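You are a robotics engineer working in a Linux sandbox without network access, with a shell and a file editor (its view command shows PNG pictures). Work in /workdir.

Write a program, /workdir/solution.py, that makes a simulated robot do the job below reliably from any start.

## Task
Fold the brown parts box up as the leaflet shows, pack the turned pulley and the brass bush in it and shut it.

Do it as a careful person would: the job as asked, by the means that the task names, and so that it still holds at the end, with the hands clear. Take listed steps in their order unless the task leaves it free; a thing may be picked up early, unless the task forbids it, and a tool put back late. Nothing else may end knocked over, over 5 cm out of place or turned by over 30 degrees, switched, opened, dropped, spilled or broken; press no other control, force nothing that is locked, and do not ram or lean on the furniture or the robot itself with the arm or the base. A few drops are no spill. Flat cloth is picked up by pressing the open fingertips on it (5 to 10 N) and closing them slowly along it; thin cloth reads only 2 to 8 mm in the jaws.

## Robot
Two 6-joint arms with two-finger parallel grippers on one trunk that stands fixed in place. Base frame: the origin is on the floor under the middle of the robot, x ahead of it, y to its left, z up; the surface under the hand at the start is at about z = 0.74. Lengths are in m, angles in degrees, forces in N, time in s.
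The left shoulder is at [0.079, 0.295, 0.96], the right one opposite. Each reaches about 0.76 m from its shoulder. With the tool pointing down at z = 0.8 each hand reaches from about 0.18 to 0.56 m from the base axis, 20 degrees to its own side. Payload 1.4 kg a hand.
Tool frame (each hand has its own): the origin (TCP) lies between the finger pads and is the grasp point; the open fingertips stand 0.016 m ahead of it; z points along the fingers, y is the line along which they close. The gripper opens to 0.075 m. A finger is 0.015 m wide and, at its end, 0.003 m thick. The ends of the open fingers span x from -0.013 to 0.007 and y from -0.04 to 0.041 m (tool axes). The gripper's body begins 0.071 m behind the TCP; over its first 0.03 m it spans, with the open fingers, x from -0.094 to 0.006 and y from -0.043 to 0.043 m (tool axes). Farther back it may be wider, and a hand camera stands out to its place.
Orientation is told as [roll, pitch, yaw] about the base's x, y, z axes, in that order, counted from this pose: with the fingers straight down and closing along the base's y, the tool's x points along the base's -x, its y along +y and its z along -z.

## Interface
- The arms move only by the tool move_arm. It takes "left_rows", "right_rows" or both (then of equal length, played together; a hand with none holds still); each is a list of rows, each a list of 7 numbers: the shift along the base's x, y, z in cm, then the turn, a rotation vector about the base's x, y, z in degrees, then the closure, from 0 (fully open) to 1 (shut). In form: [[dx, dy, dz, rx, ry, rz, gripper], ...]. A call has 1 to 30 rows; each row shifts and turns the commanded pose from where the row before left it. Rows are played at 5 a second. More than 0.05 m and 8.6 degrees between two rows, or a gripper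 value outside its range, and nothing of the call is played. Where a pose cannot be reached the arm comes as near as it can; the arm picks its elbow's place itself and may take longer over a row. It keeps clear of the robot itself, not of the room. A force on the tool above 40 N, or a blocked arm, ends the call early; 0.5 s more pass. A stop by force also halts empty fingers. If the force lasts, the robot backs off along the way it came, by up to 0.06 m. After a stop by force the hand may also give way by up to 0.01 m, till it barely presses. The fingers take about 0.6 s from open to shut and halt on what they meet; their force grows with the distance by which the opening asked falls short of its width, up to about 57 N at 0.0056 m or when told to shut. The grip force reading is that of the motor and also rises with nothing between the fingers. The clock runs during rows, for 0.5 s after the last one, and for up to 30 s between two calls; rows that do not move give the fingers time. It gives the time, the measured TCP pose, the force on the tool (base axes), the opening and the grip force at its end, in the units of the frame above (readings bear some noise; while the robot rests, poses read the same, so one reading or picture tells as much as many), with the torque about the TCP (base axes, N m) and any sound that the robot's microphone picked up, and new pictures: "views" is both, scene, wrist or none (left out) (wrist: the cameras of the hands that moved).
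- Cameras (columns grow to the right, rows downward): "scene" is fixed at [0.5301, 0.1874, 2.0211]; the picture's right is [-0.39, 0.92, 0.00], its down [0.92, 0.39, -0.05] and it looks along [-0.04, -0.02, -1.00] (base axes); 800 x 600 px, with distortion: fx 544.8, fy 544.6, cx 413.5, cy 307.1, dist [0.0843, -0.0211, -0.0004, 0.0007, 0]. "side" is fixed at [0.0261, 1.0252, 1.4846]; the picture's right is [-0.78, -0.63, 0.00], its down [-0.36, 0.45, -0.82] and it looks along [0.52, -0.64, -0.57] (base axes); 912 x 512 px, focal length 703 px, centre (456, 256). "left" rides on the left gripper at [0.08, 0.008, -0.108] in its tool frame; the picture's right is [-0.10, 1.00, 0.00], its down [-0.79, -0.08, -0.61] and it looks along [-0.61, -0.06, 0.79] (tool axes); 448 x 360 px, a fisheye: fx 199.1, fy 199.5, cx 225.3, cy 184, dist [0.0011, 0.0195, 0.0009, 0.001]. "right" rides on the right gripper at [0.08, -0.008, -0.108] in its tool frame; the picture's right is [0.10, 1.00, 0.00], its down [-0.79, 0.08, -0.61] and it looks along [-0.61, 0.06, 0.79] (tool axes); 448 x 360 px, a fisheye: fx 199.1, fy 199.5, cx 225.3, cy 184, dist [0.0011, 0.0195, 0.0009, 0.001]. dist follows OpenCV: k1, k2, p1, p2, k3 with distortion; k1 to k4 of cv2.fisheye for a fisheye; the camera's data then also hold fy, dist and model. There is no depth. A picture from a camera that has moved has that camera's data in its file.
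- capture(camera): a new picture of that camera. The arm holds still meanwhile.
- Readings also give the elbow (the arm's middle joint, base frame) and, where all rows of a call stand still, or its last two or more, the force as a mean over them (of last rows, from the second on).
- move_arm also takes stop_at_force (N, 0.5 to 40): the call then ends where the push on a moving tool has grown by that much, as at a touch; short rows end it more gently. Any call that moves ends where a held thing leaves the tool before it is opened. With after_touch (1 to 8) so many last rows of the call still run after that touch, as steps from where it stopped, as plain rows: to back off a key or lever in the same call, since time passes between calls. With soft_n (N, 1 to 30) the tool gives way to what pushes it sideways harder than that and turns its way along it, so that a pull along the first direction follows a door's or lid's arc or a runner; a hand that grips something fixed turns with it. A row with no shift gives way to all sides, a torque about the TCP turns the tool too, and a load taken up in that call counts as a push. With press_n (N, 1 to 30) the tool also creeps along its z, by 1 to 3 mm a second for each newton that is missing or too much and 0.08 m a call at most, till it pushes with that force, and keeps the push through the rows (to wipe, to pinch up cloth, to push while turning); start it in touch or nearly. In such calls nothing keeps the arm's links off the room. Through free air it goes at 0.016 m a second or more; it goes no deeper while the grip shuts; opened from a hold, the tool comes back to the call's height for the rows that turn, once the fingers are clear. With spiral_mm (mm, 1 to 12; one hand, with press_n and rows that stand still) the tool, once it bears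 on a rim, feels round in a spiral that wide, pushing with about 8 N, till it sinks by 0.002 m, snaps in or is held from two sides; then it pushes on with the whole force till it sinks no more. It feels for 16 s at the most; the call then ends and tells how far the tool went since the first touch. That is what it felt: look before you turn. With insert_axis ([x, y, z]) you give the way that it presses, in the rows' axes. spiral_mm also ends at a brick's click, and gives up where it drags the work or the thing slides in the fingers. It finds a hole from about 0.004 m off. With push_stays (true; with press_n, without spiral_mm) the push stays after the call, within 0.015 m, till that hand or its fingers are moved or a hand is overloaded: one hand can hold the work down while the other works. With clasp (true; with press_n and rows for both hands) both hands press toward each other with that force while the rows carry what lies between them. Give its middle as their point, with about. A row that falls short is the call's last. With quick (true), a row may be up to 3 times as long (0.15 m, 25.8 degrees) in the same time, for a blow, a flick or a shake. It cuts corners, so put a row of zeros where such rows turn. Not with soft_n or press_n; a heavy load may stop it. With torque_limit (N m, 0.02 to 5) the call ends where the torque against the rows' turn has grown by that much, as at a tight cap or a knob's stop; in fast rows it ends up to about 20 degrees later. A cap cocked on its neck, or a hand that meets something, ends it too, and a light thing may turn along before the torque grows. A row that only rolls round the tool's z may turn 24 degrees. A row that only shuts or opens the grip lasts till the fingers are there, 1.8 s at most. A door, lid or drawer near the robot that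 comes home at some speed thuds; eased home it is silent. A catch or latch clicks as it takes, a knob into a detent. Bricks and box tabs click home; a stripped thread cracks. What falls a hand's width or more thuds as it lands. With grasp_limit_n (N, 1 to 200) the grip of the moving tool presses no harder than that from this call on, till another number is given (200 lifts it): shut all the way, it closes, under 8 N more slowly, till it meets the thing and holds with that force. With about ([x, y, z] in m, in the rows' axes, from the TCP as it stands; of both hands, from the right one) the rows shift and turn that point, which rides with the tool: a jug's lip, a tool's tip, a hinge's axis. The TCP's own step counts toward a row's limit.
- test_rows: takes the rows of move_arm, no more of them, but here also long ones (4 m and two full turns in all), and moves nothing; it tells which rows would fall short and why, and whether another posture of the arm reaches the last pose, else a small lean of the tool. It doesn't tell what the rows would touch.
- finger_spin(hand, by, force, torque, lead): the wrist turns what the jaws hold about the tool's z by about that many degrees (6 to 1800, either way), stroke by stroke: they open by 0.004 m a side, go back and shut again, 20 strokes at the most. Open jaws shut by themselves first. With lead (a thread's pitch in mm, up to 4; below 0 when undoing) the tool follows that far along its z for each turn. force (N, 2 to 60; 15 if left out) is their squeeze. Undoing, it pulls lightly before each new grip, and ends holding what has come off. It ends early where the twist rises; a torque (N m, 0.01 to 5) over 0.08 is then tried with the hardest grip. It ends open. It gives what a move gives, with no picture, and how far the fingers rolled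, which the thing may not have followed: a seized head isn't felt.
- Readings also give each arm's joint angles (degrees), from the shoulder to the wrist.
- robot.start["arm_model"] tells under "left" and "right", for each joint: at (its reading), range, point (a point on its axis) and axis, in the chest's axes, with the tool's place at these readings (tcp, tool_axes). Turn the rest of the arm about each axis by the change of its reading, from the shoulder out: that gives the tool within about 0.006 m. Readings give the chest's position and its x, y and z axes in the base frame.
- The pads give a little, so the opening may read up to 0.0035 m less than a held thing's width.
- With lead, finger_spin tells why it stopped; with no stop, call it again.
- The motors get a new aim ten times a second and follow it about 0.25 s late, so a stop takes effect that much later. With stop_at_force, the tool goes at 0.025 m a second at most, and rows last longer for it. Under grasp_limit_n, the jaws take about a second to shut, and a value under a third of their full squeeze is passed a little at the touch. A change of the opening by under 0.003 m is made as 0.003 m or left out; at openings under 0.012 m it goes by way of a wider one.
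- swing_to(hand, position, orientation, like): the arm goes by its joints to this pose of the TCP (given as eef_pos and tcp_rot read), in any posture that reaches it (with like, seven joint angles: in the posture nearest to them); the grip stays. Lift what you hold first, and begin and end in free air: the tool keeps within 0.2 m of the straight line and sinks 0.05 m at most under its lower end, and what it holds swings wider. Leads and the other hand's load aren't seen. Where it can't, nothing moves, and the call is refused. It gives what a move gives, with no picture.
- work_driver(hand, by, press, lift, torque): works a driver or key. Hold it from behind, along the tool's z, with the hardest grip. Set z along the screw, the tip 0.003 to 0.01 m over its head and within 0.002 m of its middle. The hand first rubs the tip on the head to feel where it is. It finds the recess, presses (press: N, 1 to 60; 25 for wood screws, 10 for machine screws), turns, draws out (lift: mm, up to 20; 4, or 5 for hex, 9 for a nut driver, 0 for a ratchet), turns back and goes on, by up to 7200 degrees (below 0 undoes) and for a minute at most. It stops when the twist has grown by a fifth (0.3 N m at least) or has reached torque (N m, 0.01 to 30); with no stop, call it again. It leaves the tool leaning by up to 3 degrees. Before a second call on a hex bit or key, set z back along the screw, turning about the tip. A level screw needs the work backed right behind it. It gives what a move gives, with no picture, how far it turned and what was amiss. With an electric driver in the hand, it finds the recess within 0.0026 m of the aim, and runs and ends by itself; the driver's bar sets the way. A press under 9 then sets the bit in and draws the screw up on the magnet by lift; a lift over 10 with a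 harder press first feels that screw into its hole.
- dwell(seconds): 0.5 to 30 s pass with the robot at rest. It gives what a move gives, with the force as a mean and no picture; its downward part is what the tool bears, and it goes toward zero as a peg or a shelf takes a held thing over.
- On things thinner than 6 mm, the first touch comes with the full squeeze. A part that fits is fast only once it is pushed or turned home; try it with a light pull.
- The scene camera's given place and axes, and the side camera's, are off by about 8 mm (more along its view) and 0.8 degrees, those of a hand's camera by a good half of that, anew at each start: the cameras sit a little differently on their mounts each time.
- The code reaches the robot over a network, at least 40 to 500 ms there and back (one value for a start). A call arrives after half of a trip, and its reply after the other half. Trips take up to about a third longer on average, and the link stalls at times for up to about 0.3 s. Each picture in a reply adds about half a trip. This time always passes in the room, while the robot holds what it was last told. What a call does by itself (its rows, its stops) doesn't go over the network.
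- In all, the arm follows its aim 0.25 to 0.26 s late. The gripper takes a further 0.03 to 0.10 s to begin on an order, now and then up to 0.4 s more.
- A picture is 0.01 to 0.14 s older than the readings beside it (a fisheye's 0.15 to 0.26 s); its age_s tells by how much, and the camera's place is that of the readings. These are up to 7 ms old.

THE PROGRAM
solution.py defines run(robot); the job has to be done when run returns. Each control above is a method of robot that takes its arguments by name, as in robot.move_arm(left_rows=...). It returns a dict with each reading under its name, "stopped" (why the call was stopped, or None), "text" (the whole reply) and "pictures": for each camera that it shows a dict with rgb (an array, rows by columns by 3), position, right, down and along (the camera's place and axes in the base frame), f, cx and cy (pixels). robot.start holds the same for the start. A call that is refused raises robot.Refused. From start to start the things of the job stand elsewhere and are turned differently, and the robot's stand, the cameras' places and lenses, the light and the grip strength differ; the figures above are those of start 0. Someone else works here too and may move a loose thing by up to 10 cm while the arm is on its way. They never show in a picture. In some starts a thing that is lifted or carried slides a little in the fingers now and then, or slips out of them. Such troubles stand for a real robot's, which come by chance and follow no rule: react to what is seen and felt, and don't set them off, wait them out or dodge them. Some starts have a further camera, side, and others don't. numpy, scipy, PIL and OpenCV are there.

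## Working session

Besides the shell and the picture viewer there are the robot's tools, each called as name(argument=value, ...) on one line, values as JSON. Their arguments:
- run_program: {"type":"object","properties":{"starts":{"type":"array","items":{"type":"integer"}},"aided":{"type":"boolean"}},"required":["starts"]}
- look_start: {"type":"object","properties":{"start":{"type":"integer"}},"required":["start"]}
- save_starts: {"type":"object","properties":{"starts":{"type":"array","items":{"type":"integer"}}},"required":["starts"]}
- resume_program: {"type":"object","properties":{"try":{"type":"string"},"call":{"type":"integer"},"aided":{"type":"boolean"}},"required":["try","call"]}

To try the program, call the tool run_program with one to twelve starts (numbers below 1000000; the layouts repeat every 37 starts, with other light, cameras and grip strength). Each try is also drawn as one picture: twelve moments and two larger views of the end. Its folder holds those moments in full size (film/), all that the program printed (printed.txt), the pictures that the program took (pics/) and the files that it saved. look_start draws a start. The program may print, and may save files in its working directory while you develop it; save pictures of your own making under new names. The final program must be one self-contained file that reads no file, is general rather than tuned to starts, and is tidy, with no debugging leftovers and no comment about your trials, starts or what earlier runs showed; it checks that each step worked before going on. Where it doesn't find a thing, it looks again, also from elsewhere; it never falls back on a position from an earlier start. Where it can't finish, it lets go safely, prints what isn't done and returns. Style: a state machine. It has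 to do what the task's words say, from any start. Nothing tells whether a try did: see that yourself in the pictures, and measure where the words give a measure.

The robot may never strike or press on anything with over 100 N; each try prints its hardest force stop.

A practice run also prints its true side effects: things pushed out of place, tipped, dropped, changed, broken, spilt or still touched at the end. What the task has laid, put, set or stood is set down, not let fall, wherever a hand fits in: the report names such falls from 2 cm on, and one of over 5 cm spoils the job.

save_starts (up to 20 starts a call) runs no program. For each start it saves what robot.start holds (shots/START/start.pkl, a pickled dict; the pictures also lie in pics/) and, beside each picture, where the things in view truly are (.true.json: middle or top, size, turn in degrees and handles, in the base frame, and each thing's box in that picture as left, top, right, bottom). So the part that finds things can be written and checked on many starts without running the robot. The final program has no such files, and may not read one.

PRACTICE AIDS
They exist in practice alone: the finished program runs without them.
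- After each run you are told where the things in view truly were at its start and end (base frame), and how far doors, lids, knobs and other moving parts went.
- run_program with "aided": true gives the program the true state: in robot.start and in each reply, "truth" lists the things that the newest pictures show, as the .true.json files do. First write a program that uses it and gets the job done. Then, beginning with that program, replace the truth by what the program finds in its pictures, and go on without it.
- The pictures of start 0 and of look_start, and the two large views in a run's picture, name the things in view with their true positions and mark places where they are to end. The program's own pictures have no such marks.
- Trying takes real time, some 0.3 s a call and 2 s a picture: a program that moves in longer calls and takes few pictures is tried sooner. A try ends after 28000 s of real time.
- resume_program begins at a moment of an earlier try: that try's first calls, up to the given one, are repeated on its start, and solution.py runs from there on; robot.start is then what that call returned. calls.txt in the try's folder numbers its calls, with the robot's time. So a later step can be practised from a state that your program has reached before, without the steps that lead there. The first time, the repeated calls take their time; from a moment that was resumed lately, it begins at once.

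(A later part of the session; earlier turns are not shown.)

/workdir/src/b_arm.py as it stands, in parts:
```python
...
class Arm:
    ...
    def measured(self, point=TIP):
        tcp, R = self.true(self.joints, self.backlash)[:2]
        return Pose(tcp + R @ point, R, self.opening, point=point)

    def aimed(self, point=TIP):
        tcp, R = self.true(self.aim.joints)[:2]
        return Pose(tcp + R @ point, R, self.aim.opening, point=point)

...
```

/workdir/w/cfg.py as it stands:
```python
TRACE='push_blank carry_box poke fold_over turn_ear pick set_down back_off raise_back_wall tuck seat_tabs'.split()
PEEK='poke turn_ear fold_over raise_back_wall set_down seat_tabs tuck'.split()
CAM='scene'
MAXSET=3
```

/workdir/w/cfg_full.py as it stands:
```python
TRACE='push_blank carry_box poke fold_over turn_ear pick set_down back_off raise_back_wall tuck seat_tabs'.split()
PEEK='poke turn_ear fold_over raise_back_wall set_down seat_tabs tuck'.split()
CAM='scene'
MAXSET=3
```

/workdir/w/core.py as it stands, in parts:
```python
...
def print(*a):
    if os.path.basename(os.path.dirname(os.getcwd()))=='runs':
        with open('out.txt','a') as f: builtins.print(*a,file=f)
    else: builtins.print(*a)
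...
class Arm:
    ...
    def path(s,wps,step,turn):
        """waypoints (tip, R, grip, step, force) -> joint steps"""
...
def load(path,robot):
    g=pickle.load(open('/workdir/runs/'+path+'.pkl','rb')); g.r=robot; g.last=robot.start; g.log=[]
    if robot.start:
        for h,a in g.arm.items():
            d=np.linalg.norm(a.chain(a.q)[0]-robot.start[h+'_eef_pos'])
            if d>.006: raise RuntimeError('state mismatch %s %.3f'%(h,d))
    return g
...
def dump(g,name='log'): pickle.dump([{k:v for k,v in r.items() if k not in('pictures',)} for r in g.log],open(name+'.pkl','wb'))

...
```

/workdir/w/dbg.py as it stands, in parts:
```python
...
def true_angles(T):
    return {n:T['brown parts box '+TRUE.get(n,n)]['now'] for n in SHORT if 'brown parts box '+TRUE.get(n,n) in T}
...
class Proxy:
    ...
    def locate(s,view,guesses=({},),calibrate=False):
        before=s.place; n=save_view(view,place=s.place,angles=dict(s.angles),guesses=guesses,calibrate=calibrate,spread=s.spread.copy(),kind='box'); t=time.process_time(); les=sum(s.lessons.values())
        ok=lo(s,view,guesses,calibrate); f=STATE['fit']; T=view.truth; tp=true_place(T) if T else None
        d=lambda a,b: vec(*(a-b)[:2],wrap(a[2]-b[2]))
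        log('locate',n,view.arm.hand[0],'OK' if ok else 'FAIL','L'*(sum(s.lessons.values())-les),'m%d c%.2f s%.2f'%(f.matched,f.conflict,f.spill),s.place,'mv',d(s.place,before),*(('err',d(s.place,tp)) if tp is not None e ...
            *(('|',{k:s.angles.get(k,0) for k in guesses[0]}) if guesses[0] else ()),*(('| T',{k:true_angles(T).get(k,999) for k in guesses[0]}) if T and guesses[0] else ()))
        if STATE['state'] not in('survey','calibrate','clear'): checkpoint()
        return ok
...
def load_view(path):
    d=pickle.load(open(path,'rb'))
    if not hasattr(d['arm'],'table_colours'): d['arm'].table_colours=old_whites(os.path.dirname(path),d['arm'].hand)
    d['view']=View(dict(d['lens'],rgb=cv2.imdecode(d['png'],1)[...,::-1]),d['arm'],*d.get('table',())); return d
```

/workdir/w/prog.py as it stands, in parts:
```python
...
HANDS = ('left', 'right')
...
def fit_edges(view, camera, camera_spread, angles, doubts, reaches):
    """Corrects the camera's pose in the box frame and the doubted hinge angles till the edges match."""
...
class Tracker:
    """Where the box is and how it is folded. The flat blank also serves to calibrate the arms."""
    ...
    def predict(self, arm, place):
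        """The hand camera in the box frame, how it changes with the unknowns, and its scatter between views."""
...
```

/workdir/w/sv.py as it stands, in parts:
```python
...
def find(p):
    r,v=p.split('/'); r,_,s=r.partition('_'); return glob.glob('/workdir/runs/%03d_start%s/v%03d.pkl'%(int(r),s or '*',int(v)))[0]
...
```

View /tmp/v.png

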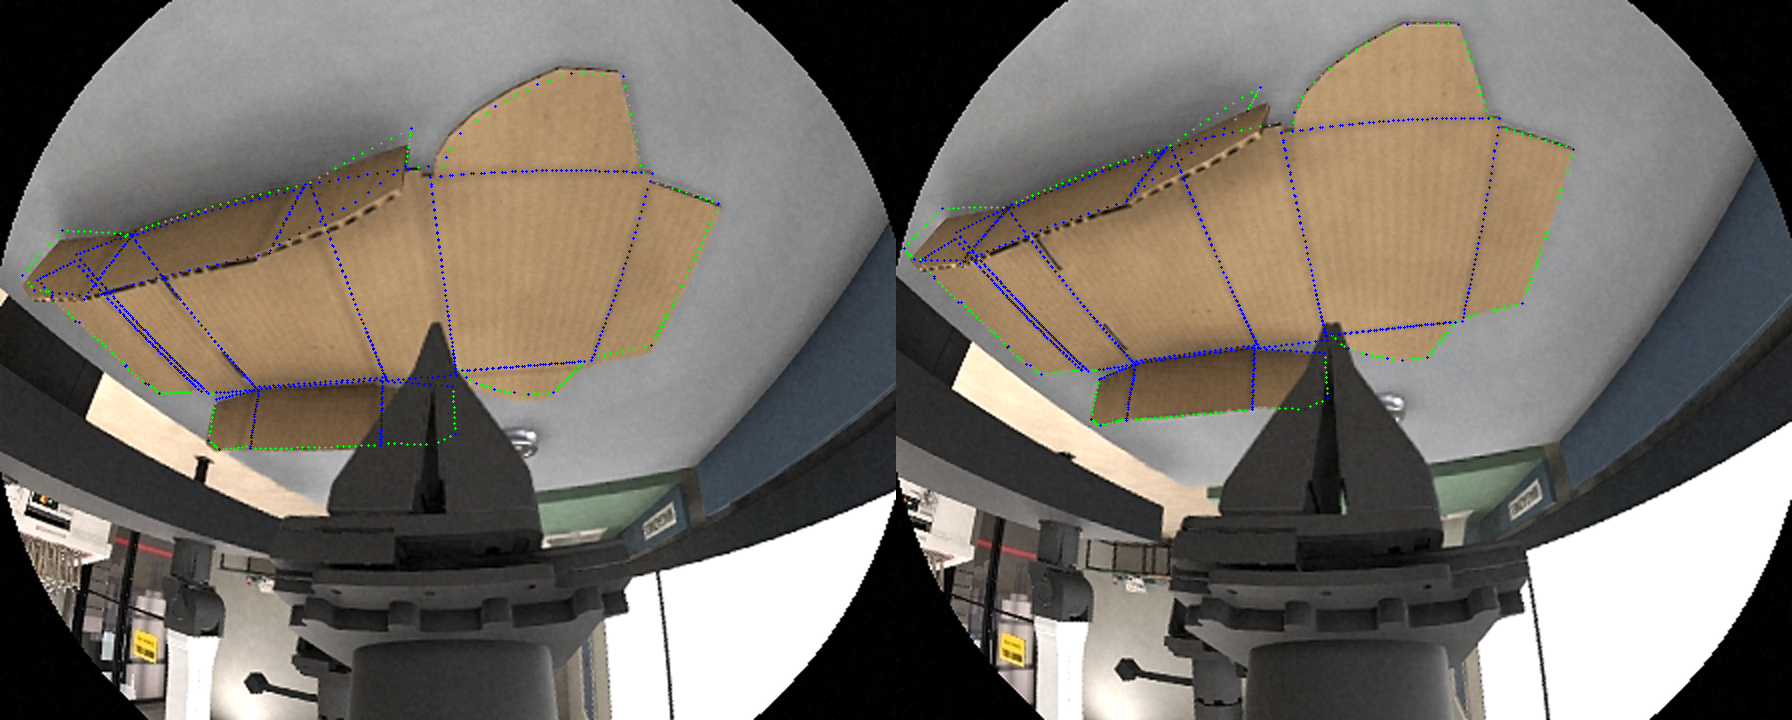

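```bash
cd /workdir && cat > /tmp/t.py <<'E'
import sys,os; sys.path.insert(0,'/workdir/w'); os.chdir('/workdir')
from dbg import *
np.set_printoptions(precision=1,suppress=True,linewidth=170)
for c in 138,150,151,154,163,173:
  try: job,st,_=pickle.load(open('runs/095_start12/s_%d.pkl'%c,'rb'))
  except Exception as e: continue
  for h,a in job.arms.items():
    print(c,h[0],'aim',a.aimed().at,'meas',a.measured().at-a.aimed().at,'cmd-read',a.command[0]-a.reading[0],'dj',a.joints-a.aim.joints,'j',a.joints)
E
python3 /tmp/t.py; sed -n 52,68p runs/095_start12/out.txt | cut -c1-200; ls runs/095_start12/pics | head -100 | tr '\n' ' '
```

```text
150 l aim [390.6  -8.6 150. ] meas [-1.9  1.1 -2.5] cmd-read [ 4.1 -1.6 16.2] dj [ 0.2 -0.1  0.4  0.1  0.1 -0.3] j [45.4 35.4 73.2 52.1 89.3  1.1]
150 r aim [ 290. -300.  170.] meas [-2.9 -2.7  0.9] cmd-read [-2.6 -0.8  2.2] dj [-0.6 -1.   0.7  0.   0.3 -0.6] j [ -2.1   1.5 116.   65.4  91.5  -2.1]
151 l aim [390.6  -8.6 150. ] meas [-1.9  1.1 -2.5] cmd-read [ 4.1 -1.6 16.2] dj [ 0.2 -0.1  0.4  0.1  0.1 -0.3] j [45.4 35.4 73.2 52.1 89.3  1.1]
151 r aim [ 290. -300.  170.] meas [-2.9 -2.7  0.9] cmd-read [-2.6 -0.8  2.2] dj [-0.6 -1.   0.7  0.   0.3 -0.6] j [ -2.1   1.5 116.   65.4  91.5  -2.1]
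154 l aim [534.3  54.8  83. ] meas [1.  2.  3.5] cmd-read [-1.1 -0.3 -7.9] dj [-0.3 -0.6  0.7 -0.1  0.1 -0.1] j [ 27.2  66.9  31.1  70.6  70.9 -67.5]
154 r aim [ 290. -300.  170.] meas [-3.4 -2.9  0.8] cmd-read [-2.1 -0.7  2.3] dj [-0.7 -1.1  0.9 -0.   0.3 -0.5] j [ -2.2   1.4 116.1  65.4  91.5  -2. ]
163 l aim [250. 350. 170.] meas [3.8 0.6 4. ] cmd-read [-3.6  3.7 -3.8] dj [ 1.7  0.9 -1.7  1.1  2.3  1.6] j [-10.5  -4.9 120.7  61.2  92.7   3. ]
163 r aim [401.2 -87.2 118. ] meas [-3.   0.4 -0.3] cmd-read [ 1.7  1.8 -2.6] dj [ 0.4  0.1  0.   0.5  0.  -0. ] j [27.2 40.7 74.4 68.3 91.2 32.1]
173 l aim [526.3  54.  103. ] meas [ 4.5 -5.8  6.3] cmd-read [ -5.8   3.6 -11.2] dj [ 0.6 -1.1  1.  -1.9  0.3  0.3] j [ 28.5  60.9  37.7  66.4  71.7 -62. ]
173 r aim [ 290. -300.  170.] meas [-0.4  1.7  1.8] cmd-read [-5.3 -2.3  1.2] dj [ 0.  -0.3 -0.1  0.4 -0.1  0.9] j [ -1.5   2.1 115.1  65.8  91.1  -0.6]
  98  203.6 fold_over left left side
 101  208.0  locate v40 r OK  m170 c0.01 s0.00 [391.4 13.5 -95.1] mv [-1.3 1.8 0.1] err [-4.6 15.5 2.4]
 104  214.8  locate v41 l OK  m169 c0.02 s0.00 [394.4 13.4 -95.1] mv [3.0 -0.1 -0.0] err [-1.6 15.4 2.2]
 104  214.8  poke left left side 33 9
 114  233.1   TRUE poke [396.0 -2.0 -97.3]  ls10
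 123  263.8  locate v42 r OK  m161 c0.02 s0.00 [393.0 13.7 -95.2] mv [-1.4 0.3 -0.1] err [-3.0 15.7 2.1] | ls84 | T ls86
 124  263.8  TRUE fold_over   ls86 lfe-12 lbe-12
 124  263.8 fold_over right right side
 127  271.2  locate v43 l OK  m116 c0.02 s0.01 [392.2 11.5 -95.2] mv [-0.8 -2.2 -0.0] err [-3.8 13.5 2.1]
 130  278.2  locate v44 r OK  m169 c0.02 s0.00 [392.5 12.8 -95.2] mv [0.3 1.3 -0.0] err [-3.5 14.8 2.1]
 130  278.2  poke right right side 33 9
 141  297.7   TRUE poke   rs9
 150  327.4  locate v45 l OK  m155 c0.03 s0.02 [393.9 12.0 -95.1] mv [1.4 -0.7 0.2] err [-1.1 13.0 2.4] | rs86 | T rs88
 151  327.4  TRUE fold_over [395.0 -1.0 -97.4]  rs88 rfe-19 rbe-19
 151  327.4 ===== ears
 151  327.4 turn_ear 1 -1
 154  333.0  locate v46 l OK  m90 c0.01 s0.00 [409.6 3.9 -95.3] mv [15.7 -8.1 -0.2] err [14.6 4.9 2.0] | rfe-13 | T rfe-19
000_left.json 000_left.png 000_right.json 000_right.png 000_scene.json 000_scene.png 000_side.json 000_side.png 005_left.json 005_left.png 007_right.json 007_right.png 010_left.json 010_left.png 012_right.json 012_right.png 013_scene.json 013_scene.png 017_left.json 017_left.png 020_left.json 020_left.png 022_left.json 022_left.png 025_left.json 025_left.png 029_right.json 029_right.png 031_right.json 031_right.png 034_right.json 034_right.png 037_right.json 037_right.png 041_right.json 041_right.png 044_right.json 044_right.png 058_scene.json 058_scene.png 061_right.json 061_right.png 064_right.json 064_right.png 077_scene.json 077_scene.png 080_left.json 080_left.png 084_left.json 084_left.png 090_left.json 090_left.png 094_left.json 094_left.png 096_left.json 096_left.png 099_left.json 099_left.png 101_left.json 101_left.png 104_left.json 104_left.png 106_left.json 106_left.png 110_right.json 110_right.png 112_right.json 112_right.png 114_right.json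 114_right.png 117_right.json 117_right.png 119_right.json 119_right.png 121_right.json 121_right.png 125_right.json 125_right.png 128_left.json 128_left.png 140_scene.json 140_scene.png 151_right.json 151_right.png 152_scene.json 152_scene.png 155_left.json 155_left.png 158_right.json 158_right.png 171_scene.json 171_scene.png 181_left.json 181_left.png 182_scene.json 182_scene.png 185_left.json 185_left.png 187_scene.json 187_scene.png 
```

```bash
cd /workdir && cat > /tmp/t.py <<'E'
import sys,os; sys.path.insert(0,'/workdir/w'); os.chdir('/workdir')
from sv import *
np.set_printoptions(precision=1,suppress=True,linewidth=170)
for n in 43,45,46,49,52:
  d=load_view(find('95_12/%d'%n)); v=d['view']
  t=Tracker({h:d['arm'] for h in HANDS}); t.place=d['place']; t.angles=dict(d['angles']); t.spread=d['spread'].copy()
  cam,H,sc=t.predict(d['arm'],t.place); ang={**t.angles,**true_angles(d['truth'])}
  S=H[:, :-3] @ t.spread[:-3, :-3] @ H[:, :-3].T+sc
  f=fit_edges(v,cam,np.diag([10,10,10,3,3,3.])**2,ang,{},(12,8,6,4,3,3))
  print(n,'prior sd',np.sqrt(np.diag(S)),'free fit',f.matched,f.change,np.sqrt(np.diag(f.spread)),'age',v.lens.get('age_s'),'backlash',d['arm'].backlash)
E
python3 /tmp/t.py
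```

```text
43 prior sd [2.  1.7 0.5 0.2 0.2 0.2] free fit 121 [-1.   0.1  0.2  0.1  0.3  0.1] [0.7 0.8 0.8 0.2 0.1 0.1] age 0.211 backlash [ 1.  1. -1. -1. -1.  1.]
45 prior sd [2.  1.7 0.7 0.2 0.2 0.2] free fit 176 [ 1.5 -3.7 -4.4 -0.5  0.5  0.4] [0.9 1.  0.7 0.2 0.1 0.1] age 0.218 backlash [ 1. -1. -1.  1.  1. -1.]
46 prior sd [2.8 2.  0.9 0.1 0.3 0.2] free fit 219 [-3.  -9.3 -6.7  0.4 -0.7 -1.2] [0.4 0.5 0.6 0.1 0.1 0.1] age 0.206 backlash [-1.  1. -1.  1. -1. -1.]
49 prior sd [2.8 1.9 0.9 0.1 0.3 0.2] free fit 230 [-0.1 -3.4 -0.7  0.  -0.2  0.1] [0.5 0.6 0.7 0.2 0.1 0.1] age 0.213 backlash [ 1.  1. -1.  1. -1. -1.]
52 prior sd [2.8 1.9 0.9 0.1 0.2 0.2] free fit 213 [-3.1 -2.3 -0.5  0.2  0.3 -0.1] [0.5 0.7 0.8 0.2 0.1 0.1] age 0.22 backlash [ 1.  1. -1.  1.  1.  1.]
```

```bash
cd /workdir && cat > w/t41.py <<'E'
"""free fits of the camera against the calibrated model"""
import sys,os,glob; sys.path.insert(0,'/workdir/w'); os.chdir('/workdir')
os.environ['OMP_NUM_THREADS']='1'
from dbg import *
from multiprocessing import Pool
def one(p):
    d=load_view(p)
    if d['kind']!='box' or not d['truth'] or int(p[-7:-4])<25: return None
    v=d['view']; t=Tracker({h:d['arm'] for h in HANDS}); t.place=d['place']; t.angles=dict(d['angles']); t.spread=d['spread'].copy(); t.foreign=.2
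    if not t.locate(v,d['guesses']): return None
    cam,H,sc=t.predict(d['arm'],t.place); ang={**t.angles,**true_angles(d['truth'])}
    f=fit_edges(v,cam,np.diag([10,10,10,3,3,3.])**2,ang,{},(8,6,4,3,3)); a=d['arm']
    if f.matched<100: return None
    return p,a.hand,f.matched,f.change,np.sqrt(np.diag(f.spread)),a.joints,a.backlash,a.command[0]-a.reading[0],cam
if __name__=='__main__':
    ps=sorted(glob.glob('runs/095_*/v*.pkl')+glob.glob('runs/091_start24/v*.pkl')+glob.glob('runs/091_start32/v*.pkl'))
    R=[r for r in Pool(2).map(one,ps,4) if r]; pickle.dump(R,open('/tmp/free.pkl','wb'))
    np.set_printoptions(precision=1,suppress=True,linewidth=190)
    z=np.array([r[3][2] for r in R]); print(len(R),np.percentile(z,[0,1,5,25,50,75,95,99,100]))
    for r in R:
        if abs(r[3][2])>3.2 and abs(r[3][2])>3*r[4][2]: print(r[0][5:],r[1][0],r[2],r[3],'j',r[5].round(),'b',r[6].round(),'c',r[7])
E
time python3 w/t41.py
```

```text
617 [-9.1 -6.5 -5.6 -2.1 -0.6  0.3  1.3  3.5  4.9]
091_start24/v049.pkl r 122 [-3.1 -7.8 -3.9 -0.8 -0.7  0.1] j [31. 33. 87. 60. 91. 29.] b [ 1.  1. -1. -1. -1.  1.] c [ 2.6  2.3 -2.3]
091_start24/v056.pkl r 122 [-2.1 -1.4 -3.3 -0.4 -0.3  0.1] j [21. 58. 44. 78. 89. 36.] b [ 1.  1. -1.  1. -1.  1.] c [-1.4  3.8 -6.9]
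091_start24/v082.pkl r 134 [ 1.3 -1.9 -5.7 -0.6  0.7  0.3] j [41. 39. 69. 73. 91.  0.] b [ 1. -1.  1.  1. -1.  1.] c [-6.7  0.2  6.7]
091_start24/v088.pkl l 177 [-2.8 -0.1 -5.8 -0.6  0.6  0.4] j [59. 22. 80. 75. 86. -3.] b [ 1.  1. -1.  1.  1. -1.] c [ 3.4 -4.  -0.1]
091_start24/v089.pkl r 114 [-2.9 -1.9 -5.9 -1.1 -0.   0.3] j [41. 23. 80. 62. 91.  0.] b [ 1.  1. -1. -1. -1. -1.] c [ 1.8  0.7 -5.1]
091_start24/v094.pkl r 130 [-0.5 -5.7 -9.1 -1.7  0.8  0.5] j [40. 23. 80. 62. 91.  0.] b [-1. -1.  1. -1. -1. -0.] c [-2.3 -0.5  3.2]
091_start24/v099.pkl l 166 [-2.2  0.2 -5.7 -0.5  0.4  0.5] j [59. 21. 84. 73. 86. -3.] b [ 1.  1. -1.  1. -1.  1.] c [ 2.9 -6.7  1.8]
091_start32/v055.pkl l 148 [ 4.  -4.5 -4.5 -0.4  0.8  0.6] j [43. 36. 73. 55. 88.  3.] b [ 1. -1. -1.  1.  1. -1.] c [ 1.6 -2.1 15.1]
091_start32/v083.pkl r 142 [-3.  -3.7 -3.6 -0.  -0.8 -0.5] j [48. 27. 88. 66. 90. -2.] b [-1. -1.  1.  1. -0. -1.] c [ 1.9 -5.4  6.6]
091_start32/v090.pkl r 114 [-3.3 -2.4 -5.7 -0.4 -0.8 -0.7] j [54. 39. 76. 65. 90. 62.] b [ 1.  1. -1.  1. -1.  1.] c [ 3.4 -1.4 -3.6]
091_start32/v091.pkl r 135 [ 1.8 -0.7 -4.4 -0.1  0.4  0.3] j [42. 39. 69. 72. 90. -2.] b [-1.  1. -1.  1.  0.  1.] c [ 4.2 -0.7 -4.2]
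091_start32/v097.pkl l 189 [-3.3  0.1 -5.8 -0.5  0.6  0.6] j [58. 23. 80. 78. 87.  2.] b [ 1.  1. -1.  1.  1. -1.] c [-0.4 -1.4 -1.9]
095_start12/v045.pkl l 177 [ 2.4 -2.3 -4.4 -0.5  0.6  0.3] j [45. 35. 73. 52. 89.  1.] b [ 1. -1. -1.  1.  1. -1.] c [ 4.1 -1.6 16.2]
095_start12/v046.pkl l 219 [ 4.2  7.7 -6.7  0.4 -0.8 -1. ] j [ 27.  67.  31.  71.  71. -68.] b [-1.  1. -1.  1. -1. -1.] c [-1.1 -0.3 -7.9]
095_start12/v054.pkl r 118 [-2.1 -2.4 -4.1 -0.7 -0.2  0.2] j [19. 57. 47. 78. 89. 37.] b [ 1.  1. -1.  1. -1.  1.] c [ 0.5  2.3 -4.8]
095_start12/v071.pkl r 111 [-0.2  1.2 -4.1 -0.3  0.  -0.3] j [ 34.  53.  52.  78.  92. -56.] b [ 1.  1. -1.  1.  0. -1.] c [-1.5  3.2 -4.4]
095_start12/v072.pkl r 120 [ 0.2 -0.6 -3.7 -0.3 -0.3 -0.3] j [48. 39. 69. 75. 92. -2.] b [ 1.  1. -1.  1.  0. -1.] c [-0.1  2.5 -3.3]
095_start12/v080.pkl r 151 [ 1.8 -1.6 -5.7 -0.4  0.6  0.3] j [40. 40. 68. 75. 91. -2.] b [ 1. -1.  1.  1.  0.  1.] c [-4.2 -0.4  7.7]
095_start12/v083.pkl l 133 [-1.   5.1 -6.3 -0.9 -0.5 -0.8] j [37. 30. 83. 64. 90.  1.] b [ 1.  1. -1.  1.  1. -1.] c [ 3.6  0.6 -0.8]
095_start12/v084.pkl r 152 [ 1.2 -0.8 -5.3  0.   0.4  0.2] j [  9.  23. 113.  40.  54.  12.] b [ 1.  1. -1. -1. -1.  1.] c [5.6 6.7 2.2]
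095_start12/v085.pkl l 138 [-2.1 -5.4 -4.  -0.3  0.4 -0. ] j [ -6.  23. 116.  35.  47.  -4.] b [ 1.  1. -1. -1. -1. -1.] c [ 6.2 -5.1  1.2]
095_start12/v092.pkl r 155 [ 0.2 -3.9 -6.5 -0.9  0.7  0.4] j [40. 23. 80. 65. 91. -2.] b [-1. -1.  1. -1. -1. -1.] c [1.  0.4 3.3]
095_start12/v098.pkl r 184 [-0.9 -1.9 -6.5 -0.3  0.8  0.4] j [ 10.  22. 114.  39.  55.  14.] b [ 1.  1. -1. -1. -1.  1.] c [7.6 3.8 0.1]
095_start14/v052.pkl l 138 [ 4.4 -1.6 -4.5 -0.2  0.9  0.3] j [45. 33. 77. 53. 89. -2.] b [ 1.  1. -1.  1.  1. -1.] c [ 1.1  0.2 -4.8]
095_start14/v058.pkl r 125 [-2.4 -1.5 -3.8 -0.3 -0.4  0.1] j [24. 55. 49. 75. 89. 35.] b [ 1.  1. -1.  1. -1.  1.] c [-1.   2.9 -7.3]
095_start14/v060.pkl l 116 [ 2.1 -2.4 -3.7 -0.6  0.3  0.1] j [30. 31. 89. 59. 89. 30.] b [-1.  1. -1.  1.  1.  1.] c [ 5.2 -0.5 -3. ]
095_start14/v061.pkl l 142 [ 4.1 -3.2 -3.9 -0.4  0.9  0.3] j [40. 39. 69. 56. 89. -2.] b [ 1.  1. -1. -1. -1. -1.] c [ 4.2 -7.8 -3.7]
095_start14/v082.pkl r 157 [-2.5 -2.6 -4.4 -0.2 -0.8 -0.4] j [50. 38. 69. 71. 91.  2.] b [-1. -1.  1.  1. -0. -1.] c [ 0.1 -4.2  7.6]
095_start14/v090.pkl r 141 [ 1.7 -2.  -5.6 -0.4  0.6  0.3] j [42. 40. 68. 71. 91.  1.] b [ 1. -1.  1.  1. -1.  1.] c [-7.4  0.8  9.5]
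095_start14/v096.pkl l 168 [-4.8  0.3 -7.8 -0.7  0.8  0.8] j [58. 24. 79. 77. 89. -2.] b [ 1.  1. -1.  1.  1. -1.] c [ 1.5 -3.  -0.4]
095_start14/v107.pkl l 171 [-2.8  0.5 -7.3 -0.7  0.6  0.5] j [58. 23. 81. 75. 89. -2.] b [ 1.  1. -1.  1. -1. -1.] c [ 2.1 -4.1  1.1]
095_start22/v063.pkl r 121 [-1.  -1.3 -4.  -0.4 -0.2  0. ] j [22. 60. 40. 77. 85. 37.] b [ 1.  1. -1.  1. -1.  1.] c [-1.9  3.1 -2.8]
095_start22/v072.pkl r 126 [ 2.4  0.1 -4.  -0.1  0.3  0.4] j [29. 37. 78. 62. 87. 31.] b [ 1.  1. -1.  1. -1.  1.] c [-1.3  4.7 -5.8]
095_start22/v082.pkl r 110 [ 3.8  0.9 -3.8  0.1  0.7  0.1] j [25. 37. 87. 27. 68. 30.] b [-1.  0.  1. -1. -1.  1.] c [-1.2  3.9  8.7]
095_start22/v089.pkl r 132 [ 2.5 -1.8 -5.6 -0.4  0.7  0.4] j [42. 38. 70. 69. 87.  4.] b [ 1. -1.  1.  1. -1.  1.] c [-5.2  0.2  7.8]
095_start22/v092.pkl l 142 [-0.9  4.1 -5.3 -0.7 -0.4 -0.6] j [33. 30. 84. 66. 89. -1.] b [ 1.  1. -1.  1.  1. -1.] c [4.6 1.9 1.2]
095_start22/v093.pkl r 144 [-1.   0.2 -4.7 -0.2  0.2  0.1] j [ 11.  21. 113.  35.  51.  17.] b [ 1.  1. -1. -1. -1.  1.] c [5.7 5.3 1.9]
095_start22/v101.pkl r 107 [-1.5 -1.5 -5.8 -0.8  0.1  0.4] j [42. 22. 81. 60. 87.  4.] b [-1. -1.  1. -1. -1. -0.] c [-0.4  0.2  3.2]
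095_start34/v055.pkl l 137 [ 2.7 -1.2 -4.5 -0.1  0.6  0.2] j [44. 34. 77. 56. 92.  1.] b [ 1.  1. -1.  1.  1. -1.] c [ 3.7 -0.1 -2.6]
095_start34/v070.pkl l 129 [ 4.4 -4.  -5.3 -0.3  1.   0.4] j [36. 36. 73. 57. 91.  1.] b [ 1.  1. -1.  0. -1. -1.] c [ 4.  -0.6 -3.6]
095_start34/v094.pkl r 115 [ 1.1 -3.  -3.7 -0.8  0.1  0.1] j [ 51.  29.  92.  62.  90. -58.] b [ 1.  0.  1. -1. -1. -1.] c [-4.3  0.7 -8.9]
095_start34/v103.pkl r 116 [ 1.4 -2.7 -5.8 -0.6  0.6  0.2] j [44. 43. 62. 78. 90.  0.] b [ 1. -1.  1.  1. -1.  1.] c [-6.2  1.5  7.4]
095_start34/v115.pkl r 114 [-1.3 -1.8 -6.1 -1.   0.2  0.2] j [44. 26. 77. 65. 91.  1.] b [-1.  1. -1.  1. -1. -1.] c [ 3.   0.8 -0.7]
095_start4/v047.pkl l 142 [ 2.6 -3.3 -4.3 -0.3  0.6  0.5] j [46. 35. 75. 53. 92.  2.] b [ 1. -1. -1.  1.  1. -1.] c [ 3.4 -0.7 17.6]
095_start4/v055.pkl r 129 [-2.7 -2.4 -3.9 -0.6 -0.4  0.2] j [22. 57. 45. 74. 86. 35.] b [ 1.  1. -1.  1. -1.  1.] c [ 0.7  0.8 -6.4]
095_start4/v072.pkl r 106 [-0.7 -0.3 -3.7 -0.4 -0.  -0.2] j [ 36.  51.  55.  71.  88. -53.] b [ 1.  1. -1.  1. -1. -1.] c [-1.2  3.1 -4.5]
095_start4/v081.pkl r 141 [ 2.8 -1.1 -5.7 -0.1  0.7  0.4] j [42. 39. 69. 69. 88.  0.] b [ 1. -1.  1.  1. -1.  1.] c [-3.8  0.7  8.6]
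095_start4/v087.pkl l 130 [-1.5 -0.6 -4.4 -0.4  0.2 -0. ] j [58. 20. 83. 75. 92.  1.] b [ 1.  1. -1.  1.  1. -1.] c [ 2.5 -4.5 13.2]
095_start4/v089.pkl r 121 [-0.7 -0.7 -5.5 -0.7  0.2  0.2] j [42. 22. 80. 59. 88.  0.] b [ 1. -1.  1. -1. -0.  1.] c [-1.7  2.3  4.1]
095_start4/v095.pkl r 119 [-1.8 -1.  -5.7 -0.8  0.1  0.1] j [42. 22. 80. 59. 88.  1.] b [-1. -1.  1. -1. -1. -1.] c [ 0.8 -1.3  3.4]
095_start4/v100.pkl l 175 [-2.4  1.8 -7.3 -0.8  0.5  0.4] j [59. 22. 82. 74. 92.  2.] b [ 1.  1. -1.  1. -1.  1.] c [ 4.2 -3.6  0.5]
095_start7/v044.pkl l 138 [ 2.2 -3.5 -5.1 -0.5  0.6  0.4] j [44. 38. 71. 58. 90.  0.] b [ 1. -1. -1.  1.  1. -1.] c [ 1.8 -1.4 15.4]
095_start7/v070.pkl r 135 [-4.4 -3.5 -4.3 -0.2 -1.1 -0.4] j [50. 37. 71. 72. 89.  2.] b [ 1.  1. -1.  1. -1. -1.] c [ 0.2  5.5 -1.9]
095_start7/v078.pkl r 140 [ 1.1 -0.6 -5.  -0.2  0.4  0.2] j [42. 39. 70. 73. 89.  2.] b [ 1. -1.  1.  1.  0.  1.] c [-3.7  2.4  9.2]
095_start7/v081.pkl l 155 [ 1.4  0.7 -4.1 -0.1 -0.5 -0.5] j [35. 29. 86. 66. 91.  0.] b [ 1.  1. -1.  1.  1. -1.] c [ 3.3  0.6 -0.4]
095_start7/v095.pkl l 156 [-2.4 -0.5 -5.9 -0.5  0.5  0.7] j [58. 21. 83. 76. 90.  0.] b [ 1.  1. -1.  1. -1. -1.] c [ 1.8 -2.5  0.7]
095_start8/v047.pkl l 146 [ 1.9 -3.1 -5.  -0.6  0.5  0.3] j [43. 41. 65. 58. 91. -1.] b [ 1. -1. -1.  1.  1. -1.] c [ 0.4  0.9 16.6]
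095_start8/v072.pkl r 136 [-1.  -0.8 -5.1 -0.7 -0.1  0.2] j [ 35.  51.  55.  76.  91. -52.] b [ 1.  1. -1.  1. -1. -1.] c [ 0.8  1.7 -5.8]
095_start8/v073.pkl r 146 [-3.2 -2.8 -4.2 -0.  -0.8 -0.4] j [49. 38. 70. 73. 91.  2.] b [ 1.  1. -1.  1. -1. -1.] c [-0.2  1.8 -3.3]
095_start8/v081.pkl r 137 [ 2.1 -1.6 -5.1 -0.3  0.6  0.3] j [41. 40. 68. 74. 91.  2.] b [ 1. -1.  1.  1. -1.  1.] c [-6.2 -0.9  7.4]
095_start8/v084.pkl l 141 [ 0.   3.7 -5.8 -0.6 -0.6 -0.6] j [36. 29. 85. 65. 91. -1.] b [ 1.  1. -1.  1.  1. -1.] c [ 5.2  0.3 -0.8]
095_start8/v088.pkl r 117 [-3.7 -1.2 -5.8 -1.  -0.3  0.2] j [42. 23. 81. 63. 91.  1.] b [ 1.  1. -1. -1. -1. -1.] c [ 3.2  3.2 -3.5]
095_start8/v093.pkl r 127 [-2.  -0.6 -4.9 -0.7 -0.1  0.2] j [42. 23. 80. 64. 91.  3.] b [-1. -1.  1. -1. -1. -1.] c [ 0.5 -2.9  3.1]
real	3m46.739s
user	6m42.493s
sys	0m44.497s
```

```bash
cd /workdir && cp w/cfg_full.py w/cfg.py && ./build && python3 w/dry2.py 0 29 95_34 2>&1 | tail -8 | cut -c1-200
```

```text
29 LOW l leaflet turn_ear:1582 ears:1830 -12; l body turn_ear:1584 ears:1830 -3; l body turn_ear:1587 ears:1830 -3;
```

run_program(starts=[0,3,6,10,11,15,16,17,18,19,20,29], aided=true)

```text
start 0: the program ran to its end; ended at 1254 s after 593 calls; force stops 0; side effects: none; picture: runs/097_start0/film.png
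truly, at the start (base frame, m): brown parts box middle [0.43, 0.181, 0.741], turned -91.0 degrees; turned pulley middle [0.38, -0.016, 0.748], turned 135.0 degrees; brown parts box inside top [0.432, 0.181, 0.743], turned -91.0 degrees; brass bush middle [0.573, -0.073, 0.749], turned -154.0 degrees; brown parts box front wall middle [0.34, 0.182, 0.741], turned to -0.0 degrees (shut 90.0, open 0.0); brown parts box wall top middle [0.307, 0.182, 0.741], turned to -0.0 degrees (shut 90.0, open 0.0); brown parts box inner wall middle [0.275, 0.183, 0.741], turned to -0.0 degrees (shut 90.0, open 0.0); brown parts box left front ear middle [0.344, 0.302, 0.741], turned to -0.0 degrees (shut 90.0, open 0.0); brown parts box left side middle [0.432, 0.301, 0.741], turned to -0.0 degrees (shut 90.0, open 0.0); brown parts box right front ear middle [0.341, 0.061, 0.741], turned to -0.0 degrees (shut 90.0, open 0.0); brown parts box right side middle [0.429, 0.06, 0.741], turned to -0.0 degrees (shut 90.0, open 0.0); brown parts box back wall middle [0.521, 0.179, 0.741], turned to -0.0 degrees (shut 90.0, open 0.0); brown parts box left back ear middle [0.52, 0.3, 0.741], turned to 0.0 degrees (shut 90.0, open 0.0); brown parts box right back ear middle [0.516, 0.059, 0.741], turned to 0.0 degrees (shut 90.0, open 0.0); brown parts box lid middle [0.607, 0.178, 0.741], turned to -0.0 degrees (shut 90.0, open 0.0); brown parts box left lid wing middle [0.611, 0.286, 0.741], turned to 0.0 degrees (shut 90.0, open 0.0)
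truly, at the end (base frame, m): brown parts box middle [0.349, -0.057, 0.741], turned 0.0 degrees; turned pulley middle [0.308, -0.055, 0.751], turned 45.0 degrees; brown parts box inside top [0.349, -0.055, 0.743], turned 0.0 degrees; brass bush middle [0.376, -0.054, 0.752], turned -170.0 degrees; brown parts box left front ear middle [0.287, -0.116, 0.771], turned to 89.6 degrees (shut 90.0, open 0.0); brown parts box wall top middle [0.349, -0.115, 0.8], turned to 83.4 degrees (shut 90.0, open 0.0); brown parts box front wall middle [0.349, -0.119, 0.771], turned to 89.5 degrees (shut 90.0, open 0.0); brown parts box inner wall middle [0.349, -0.112, 0.772], turned to 95.9 degrees (shut 90.0, open 0.0); brown parts box lid flap middle [0.349, -0.107, 0.776], turned to 88.1 degrees (shut 90.0, open 0.0); brown parts box left side middle [0.257, -0.057, 0.771], turned to 89.6 degrees (shut 90.0, open 0.0); brown parts box left lid wing middle [0.265, -0.053, 0.779], turned to 97.5 degrees (shut 90.0, open 0.0); brown parts box left back ear middle [0.286, 0.001, 0.771], turned to 89.5 degrees (shut 90.0, open 0.0); brown parts box right front ear middle [0.411, -0.115, 0.771], turned to 89.6 degrees (shut 90.0, open 0.0); brown parts box back wall middle [0.349, 0.006, 0.771], turned to 87.8 degrees (shut 90.0, open 0.0); brown parts box lid middle [0.349, -0.05, 0.8], turned to 91.7 degrees (shut 90.0, open 0.0); brown parts box right back ear middle [0.411, 0.002, 0.771], turned to 89.5 degrees (shut 90.0, open 0.0)
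truly, parts that move: brown parts box front wall turns from 90 (shut) to 0 (open) degrees: -0 at the start, -0.1 to 90.9 on the way, 89.5 at the end; brown parts box wall top turns from 90 (shut) to 0 (open) degrees: -0 at the start, -0 to 98.2 on the way, 83.4 at the end; brown parts box inner wall turns from 90 (shut) to 0 (open) degrees: -0 at the start, -0 to 109.7 on the way, 95.9 at the end; brown parts box left front ear turns from 90 (shut) to 0 (open) degrees: -0 at the start, -30.7 to 139.6 on the way, 89.6 at the end; brown parts box left side turns from 90 (shut) to 0 (open) degrees: -0 at the start, -0 to 147.7 on the way, 89.6 at the end; brown parts box right front ear turns from 90 (shut) to 0 (open) degrees: -0 at the start, -34.6 to 139.3 on the way, 89.6 at the end; brown parts box right side turns from 90 (shut) to 0 (open) degrees: -0 at the start, -0 to 148.6 on the way, 89.6 at the end; brown parts box back wall turns from 90 (shut) to 0 (open) degrees: -0 at the start, -1.5 to 90.4 on the way, 87.8 at the end
pack: the part slipped out of the fingers
The box is folded, packed and shut.

start 3: the program ran to its end; ended at 1308 s after 574 calls; force stops 0; side effects: none; picture: runs/097_start3/film.png
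truly, at the start (base frame, m): brown parts box middle [0.392, 0.066, 0.741], turned -69.0 degrees; turned pulley middle [0.317, -0.143, 0.748], turned -82.0 degrees; brown parts box inside top [0.394, 0.067, 0.743], turned -69.0 degrees; brass bush middle [0.52, -0.128, 0.749], turned -174.0 degrees; brown parts box left front ear middle [0.267, 0.146, 0.741], turned to -0.0 degrees (shut 90.0, open 0.0); brown parts box left side middle [0.348, 0.178, 0.741], turned to -0.0 degrees (shut 90.0, open 0.0); brown parts box front wall middle [0.308, 0.033, 0.741], turned to -0.0 degrees (shut 90.0, open 0.0); brown parts box wall top middle [0.277, 0.021, 0.741], turned to -0.0 degrees (shut 90.0, open 0.0); brown parts box right front ear middle [0.354, -0.078, 0.741], turned to -0.0 degrees (shut 90.0, open 0.0); brown parts box left back ear middle [0.43, 0.21, 0.741], turned to 0.0 degrees (shut 90.0, open 0.0); brown parts box inner wall middle [0.248, 0.01, 0.741], turned to -0.0 degrees (shut 90.0, open 0.0); brown parts box back wall middle [0.477, 0.099, 0.741], turned to -0.0 degrees (shut 90.0, open 0.0); brown parts box right side middle [0.436, -0.046, 0.741], turned to -0.0 degrees (shut 90.0, open 0.0); brown parts box left lid wing middle [0.52, 0.232, 0.741], turned to 0.0 degrees (shut 90.0, open 0.0); brown parts box lid middle [0.556, 0.13, 0.741], turned to -0.0 degrees (shut 90.0, open 0.0); brown parts box right back ear middle [0.518, -0.014, 0.741], turned to 0.0 degrees (shut 90.0, open 0.0)
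truly, at the end (base frame, m): brown parts box middle [0.355, -0.063, 0.741], turned 0.0 degrees; turned pulley middle [0.313, -0.063, 0.751], turned -152.0 degrees; brown parts box inside top [0.355, -0.061, 0.743], turned 0.0 degrees; brass bush middle [0.378, -0.06, 0.752], turned -166.0 degrees; brown parts box left front ear middle [0.293, -0.122, 0.771], turned to 89.6 degrees (shut 90.0, open 0.0); brown parts box wall top middle [0.355, -0.121, 0.799], turned to 93.5 degrees (shut 90.0, open 0.0); brown parts box front wall middle [0.355, -0.125, 0.771], turned to 89.5 degrees (shut 90.0, open 0.0); brown parts box inner wall middle [0.355, -0.118, 0.77], turned to 85.8 degrees (shut 90.0, open 0.0); brown parts box lid flap middle [0.355, -0.113, 0.774], turned to 87.4 degrees (shut 90.0, open 0.0); brown parts box right front ear middle [0.417, -0.121, 0.771], turned to 89.6 degrees (shut 90.0, open 0.0); brown parts box left side middle [0.263, -0.063, 0.771], turned to 89.8 degrees (shut 90.0, open 0.0); brown parts box left lid wing middle [0.271, -0.059, 0.779], turned to 100.4 degrees (shut 90.0, open 0.0); brown parts box lid middle [0.355, -0.056, 0.799], turned to 92.5 degrees (shut 90.0, open 0.0); brown parts box left back ear middle [0.292, -0.005, 0.771], turned to 89.5 degrees (shut 90.0, open 0.0); brown parts box back wall middle [0.354, 0.0, 0.771], turned to 87.9 degrees (shut 90.0, open 0.0); brown parts box right back ear middle [0.416, -0.004, 0.771], turned to 89.5 degrees (shut 90.0, open 0.0)
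truly, parts that move: brown parts box left front ear turns from 90 (shut) to 0 (open) degrees: -0 at the start, -28 to 139.2 on the way, 89.6 at the end; brown parts box left side turns from 90 (shut) to 0 (open) degrees: -0 at the start, -0 to 147.1 on the way, 89.8 at the end; brown parts box front wall turns from 90 (shut) to 0 (open) degrees: -0 at the start, -0.1 to 90.8 on the way, 89.5 at the end; brown parts box wall top turns from 90 (shut) to 0 (open) degrees: -0 at the start, -0 to 97.5 on the way, 93.5 at the end; brown parts box right front ear turns from 90 (shut) to 0 (open) degrees: -0 at the start, -28.8 to 139.2 on the way, 89.6 at the end; brown parts box left back ear turns from 90 (shut) to 0 (open) degrees: 0 at the start, -27.9 to 148.4 on the way, 89.5 at the end; brown parts box inner wall turns from 90 (shut) to 0 (open) degrees: -0 at the start, -0 to 110.1 on the way, 85.8 at the end; brown parts box back wall turns from 90 (shut) to 0 (open) degrees: -0 at the start, -1.4 to 90.4 on the way, 87.9 at the end
The box is folded, packed and shut.

start 6: the program ran to its end; ended at 1258 s after 594 calls; force stops 1, the hardest at 40 N; side effects: none; picture: runs/097_start6/film.png
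truly, at the start (base frame, m): brown parts box middle [0.427, 0.02, 0.741], turned -116.0 degrees; turned pulley middle [0.374, -0.161, 0.748], turned -159.0 degrees; brown parts box inside top [0.428, 0.019, 0.743], turned -116.0 degrees; brass bush middle [0.284, -0.16, 0.749], turned -81.0 degrees; brown parts box wall top middle [0.316, 0.074, 0.741], turned to -0.0 degrees (shut 90.0, open 0.0); brown parts box inner wall middle [0.287, 0.089, 0.741], turned to -0.0 degrees (shut 90.0, open 0.0); brown parts box front wall middle [0.345, 0.06, 0.741], turned to -0.0 degrees (shut 90.0, open 0.0); brown parts box left front ear middle [0.401, 0.167, 0.741], turned to -0.0 degrees (shut 90.0, open 0.0); brown parts box right side middle [0.374, -0.088, 0.741], turned to -0.0 degrees (shut 90.0, open 0.0); brown parts box right back ear middle [0.452, -0.127, 0.741], turned to 0.0 degrees (shut 90.0, open 0.0); brown parts box right front ear middle [0.295, -0.049, 0.741], turned to -0.0 degrees (shut 90.0, open 0.0); brown parts box left side middle [0.48, 0.129, 0.741], turned to -0.0 degrees (shut 90.0, open 0.0); brown parts box right lid wing middle [0.54, -0.155, 0.741], turned to 0.0 degrees (shut 90.0, open 0.0); brown parts box back wall middle [0.508, -0.02, 0.741], turned to -0.0 degrees (shut 90.0, open 0.0); brown parts box left back ear middle [0.558, 0.09, 0.741], turned to 0.0 degrees (shut 90.0, open 0.0); brown parts box lid middle [0.585, -0.057, 0.741], turned to -0.0 degrees (shut 90.0, open 0.0)
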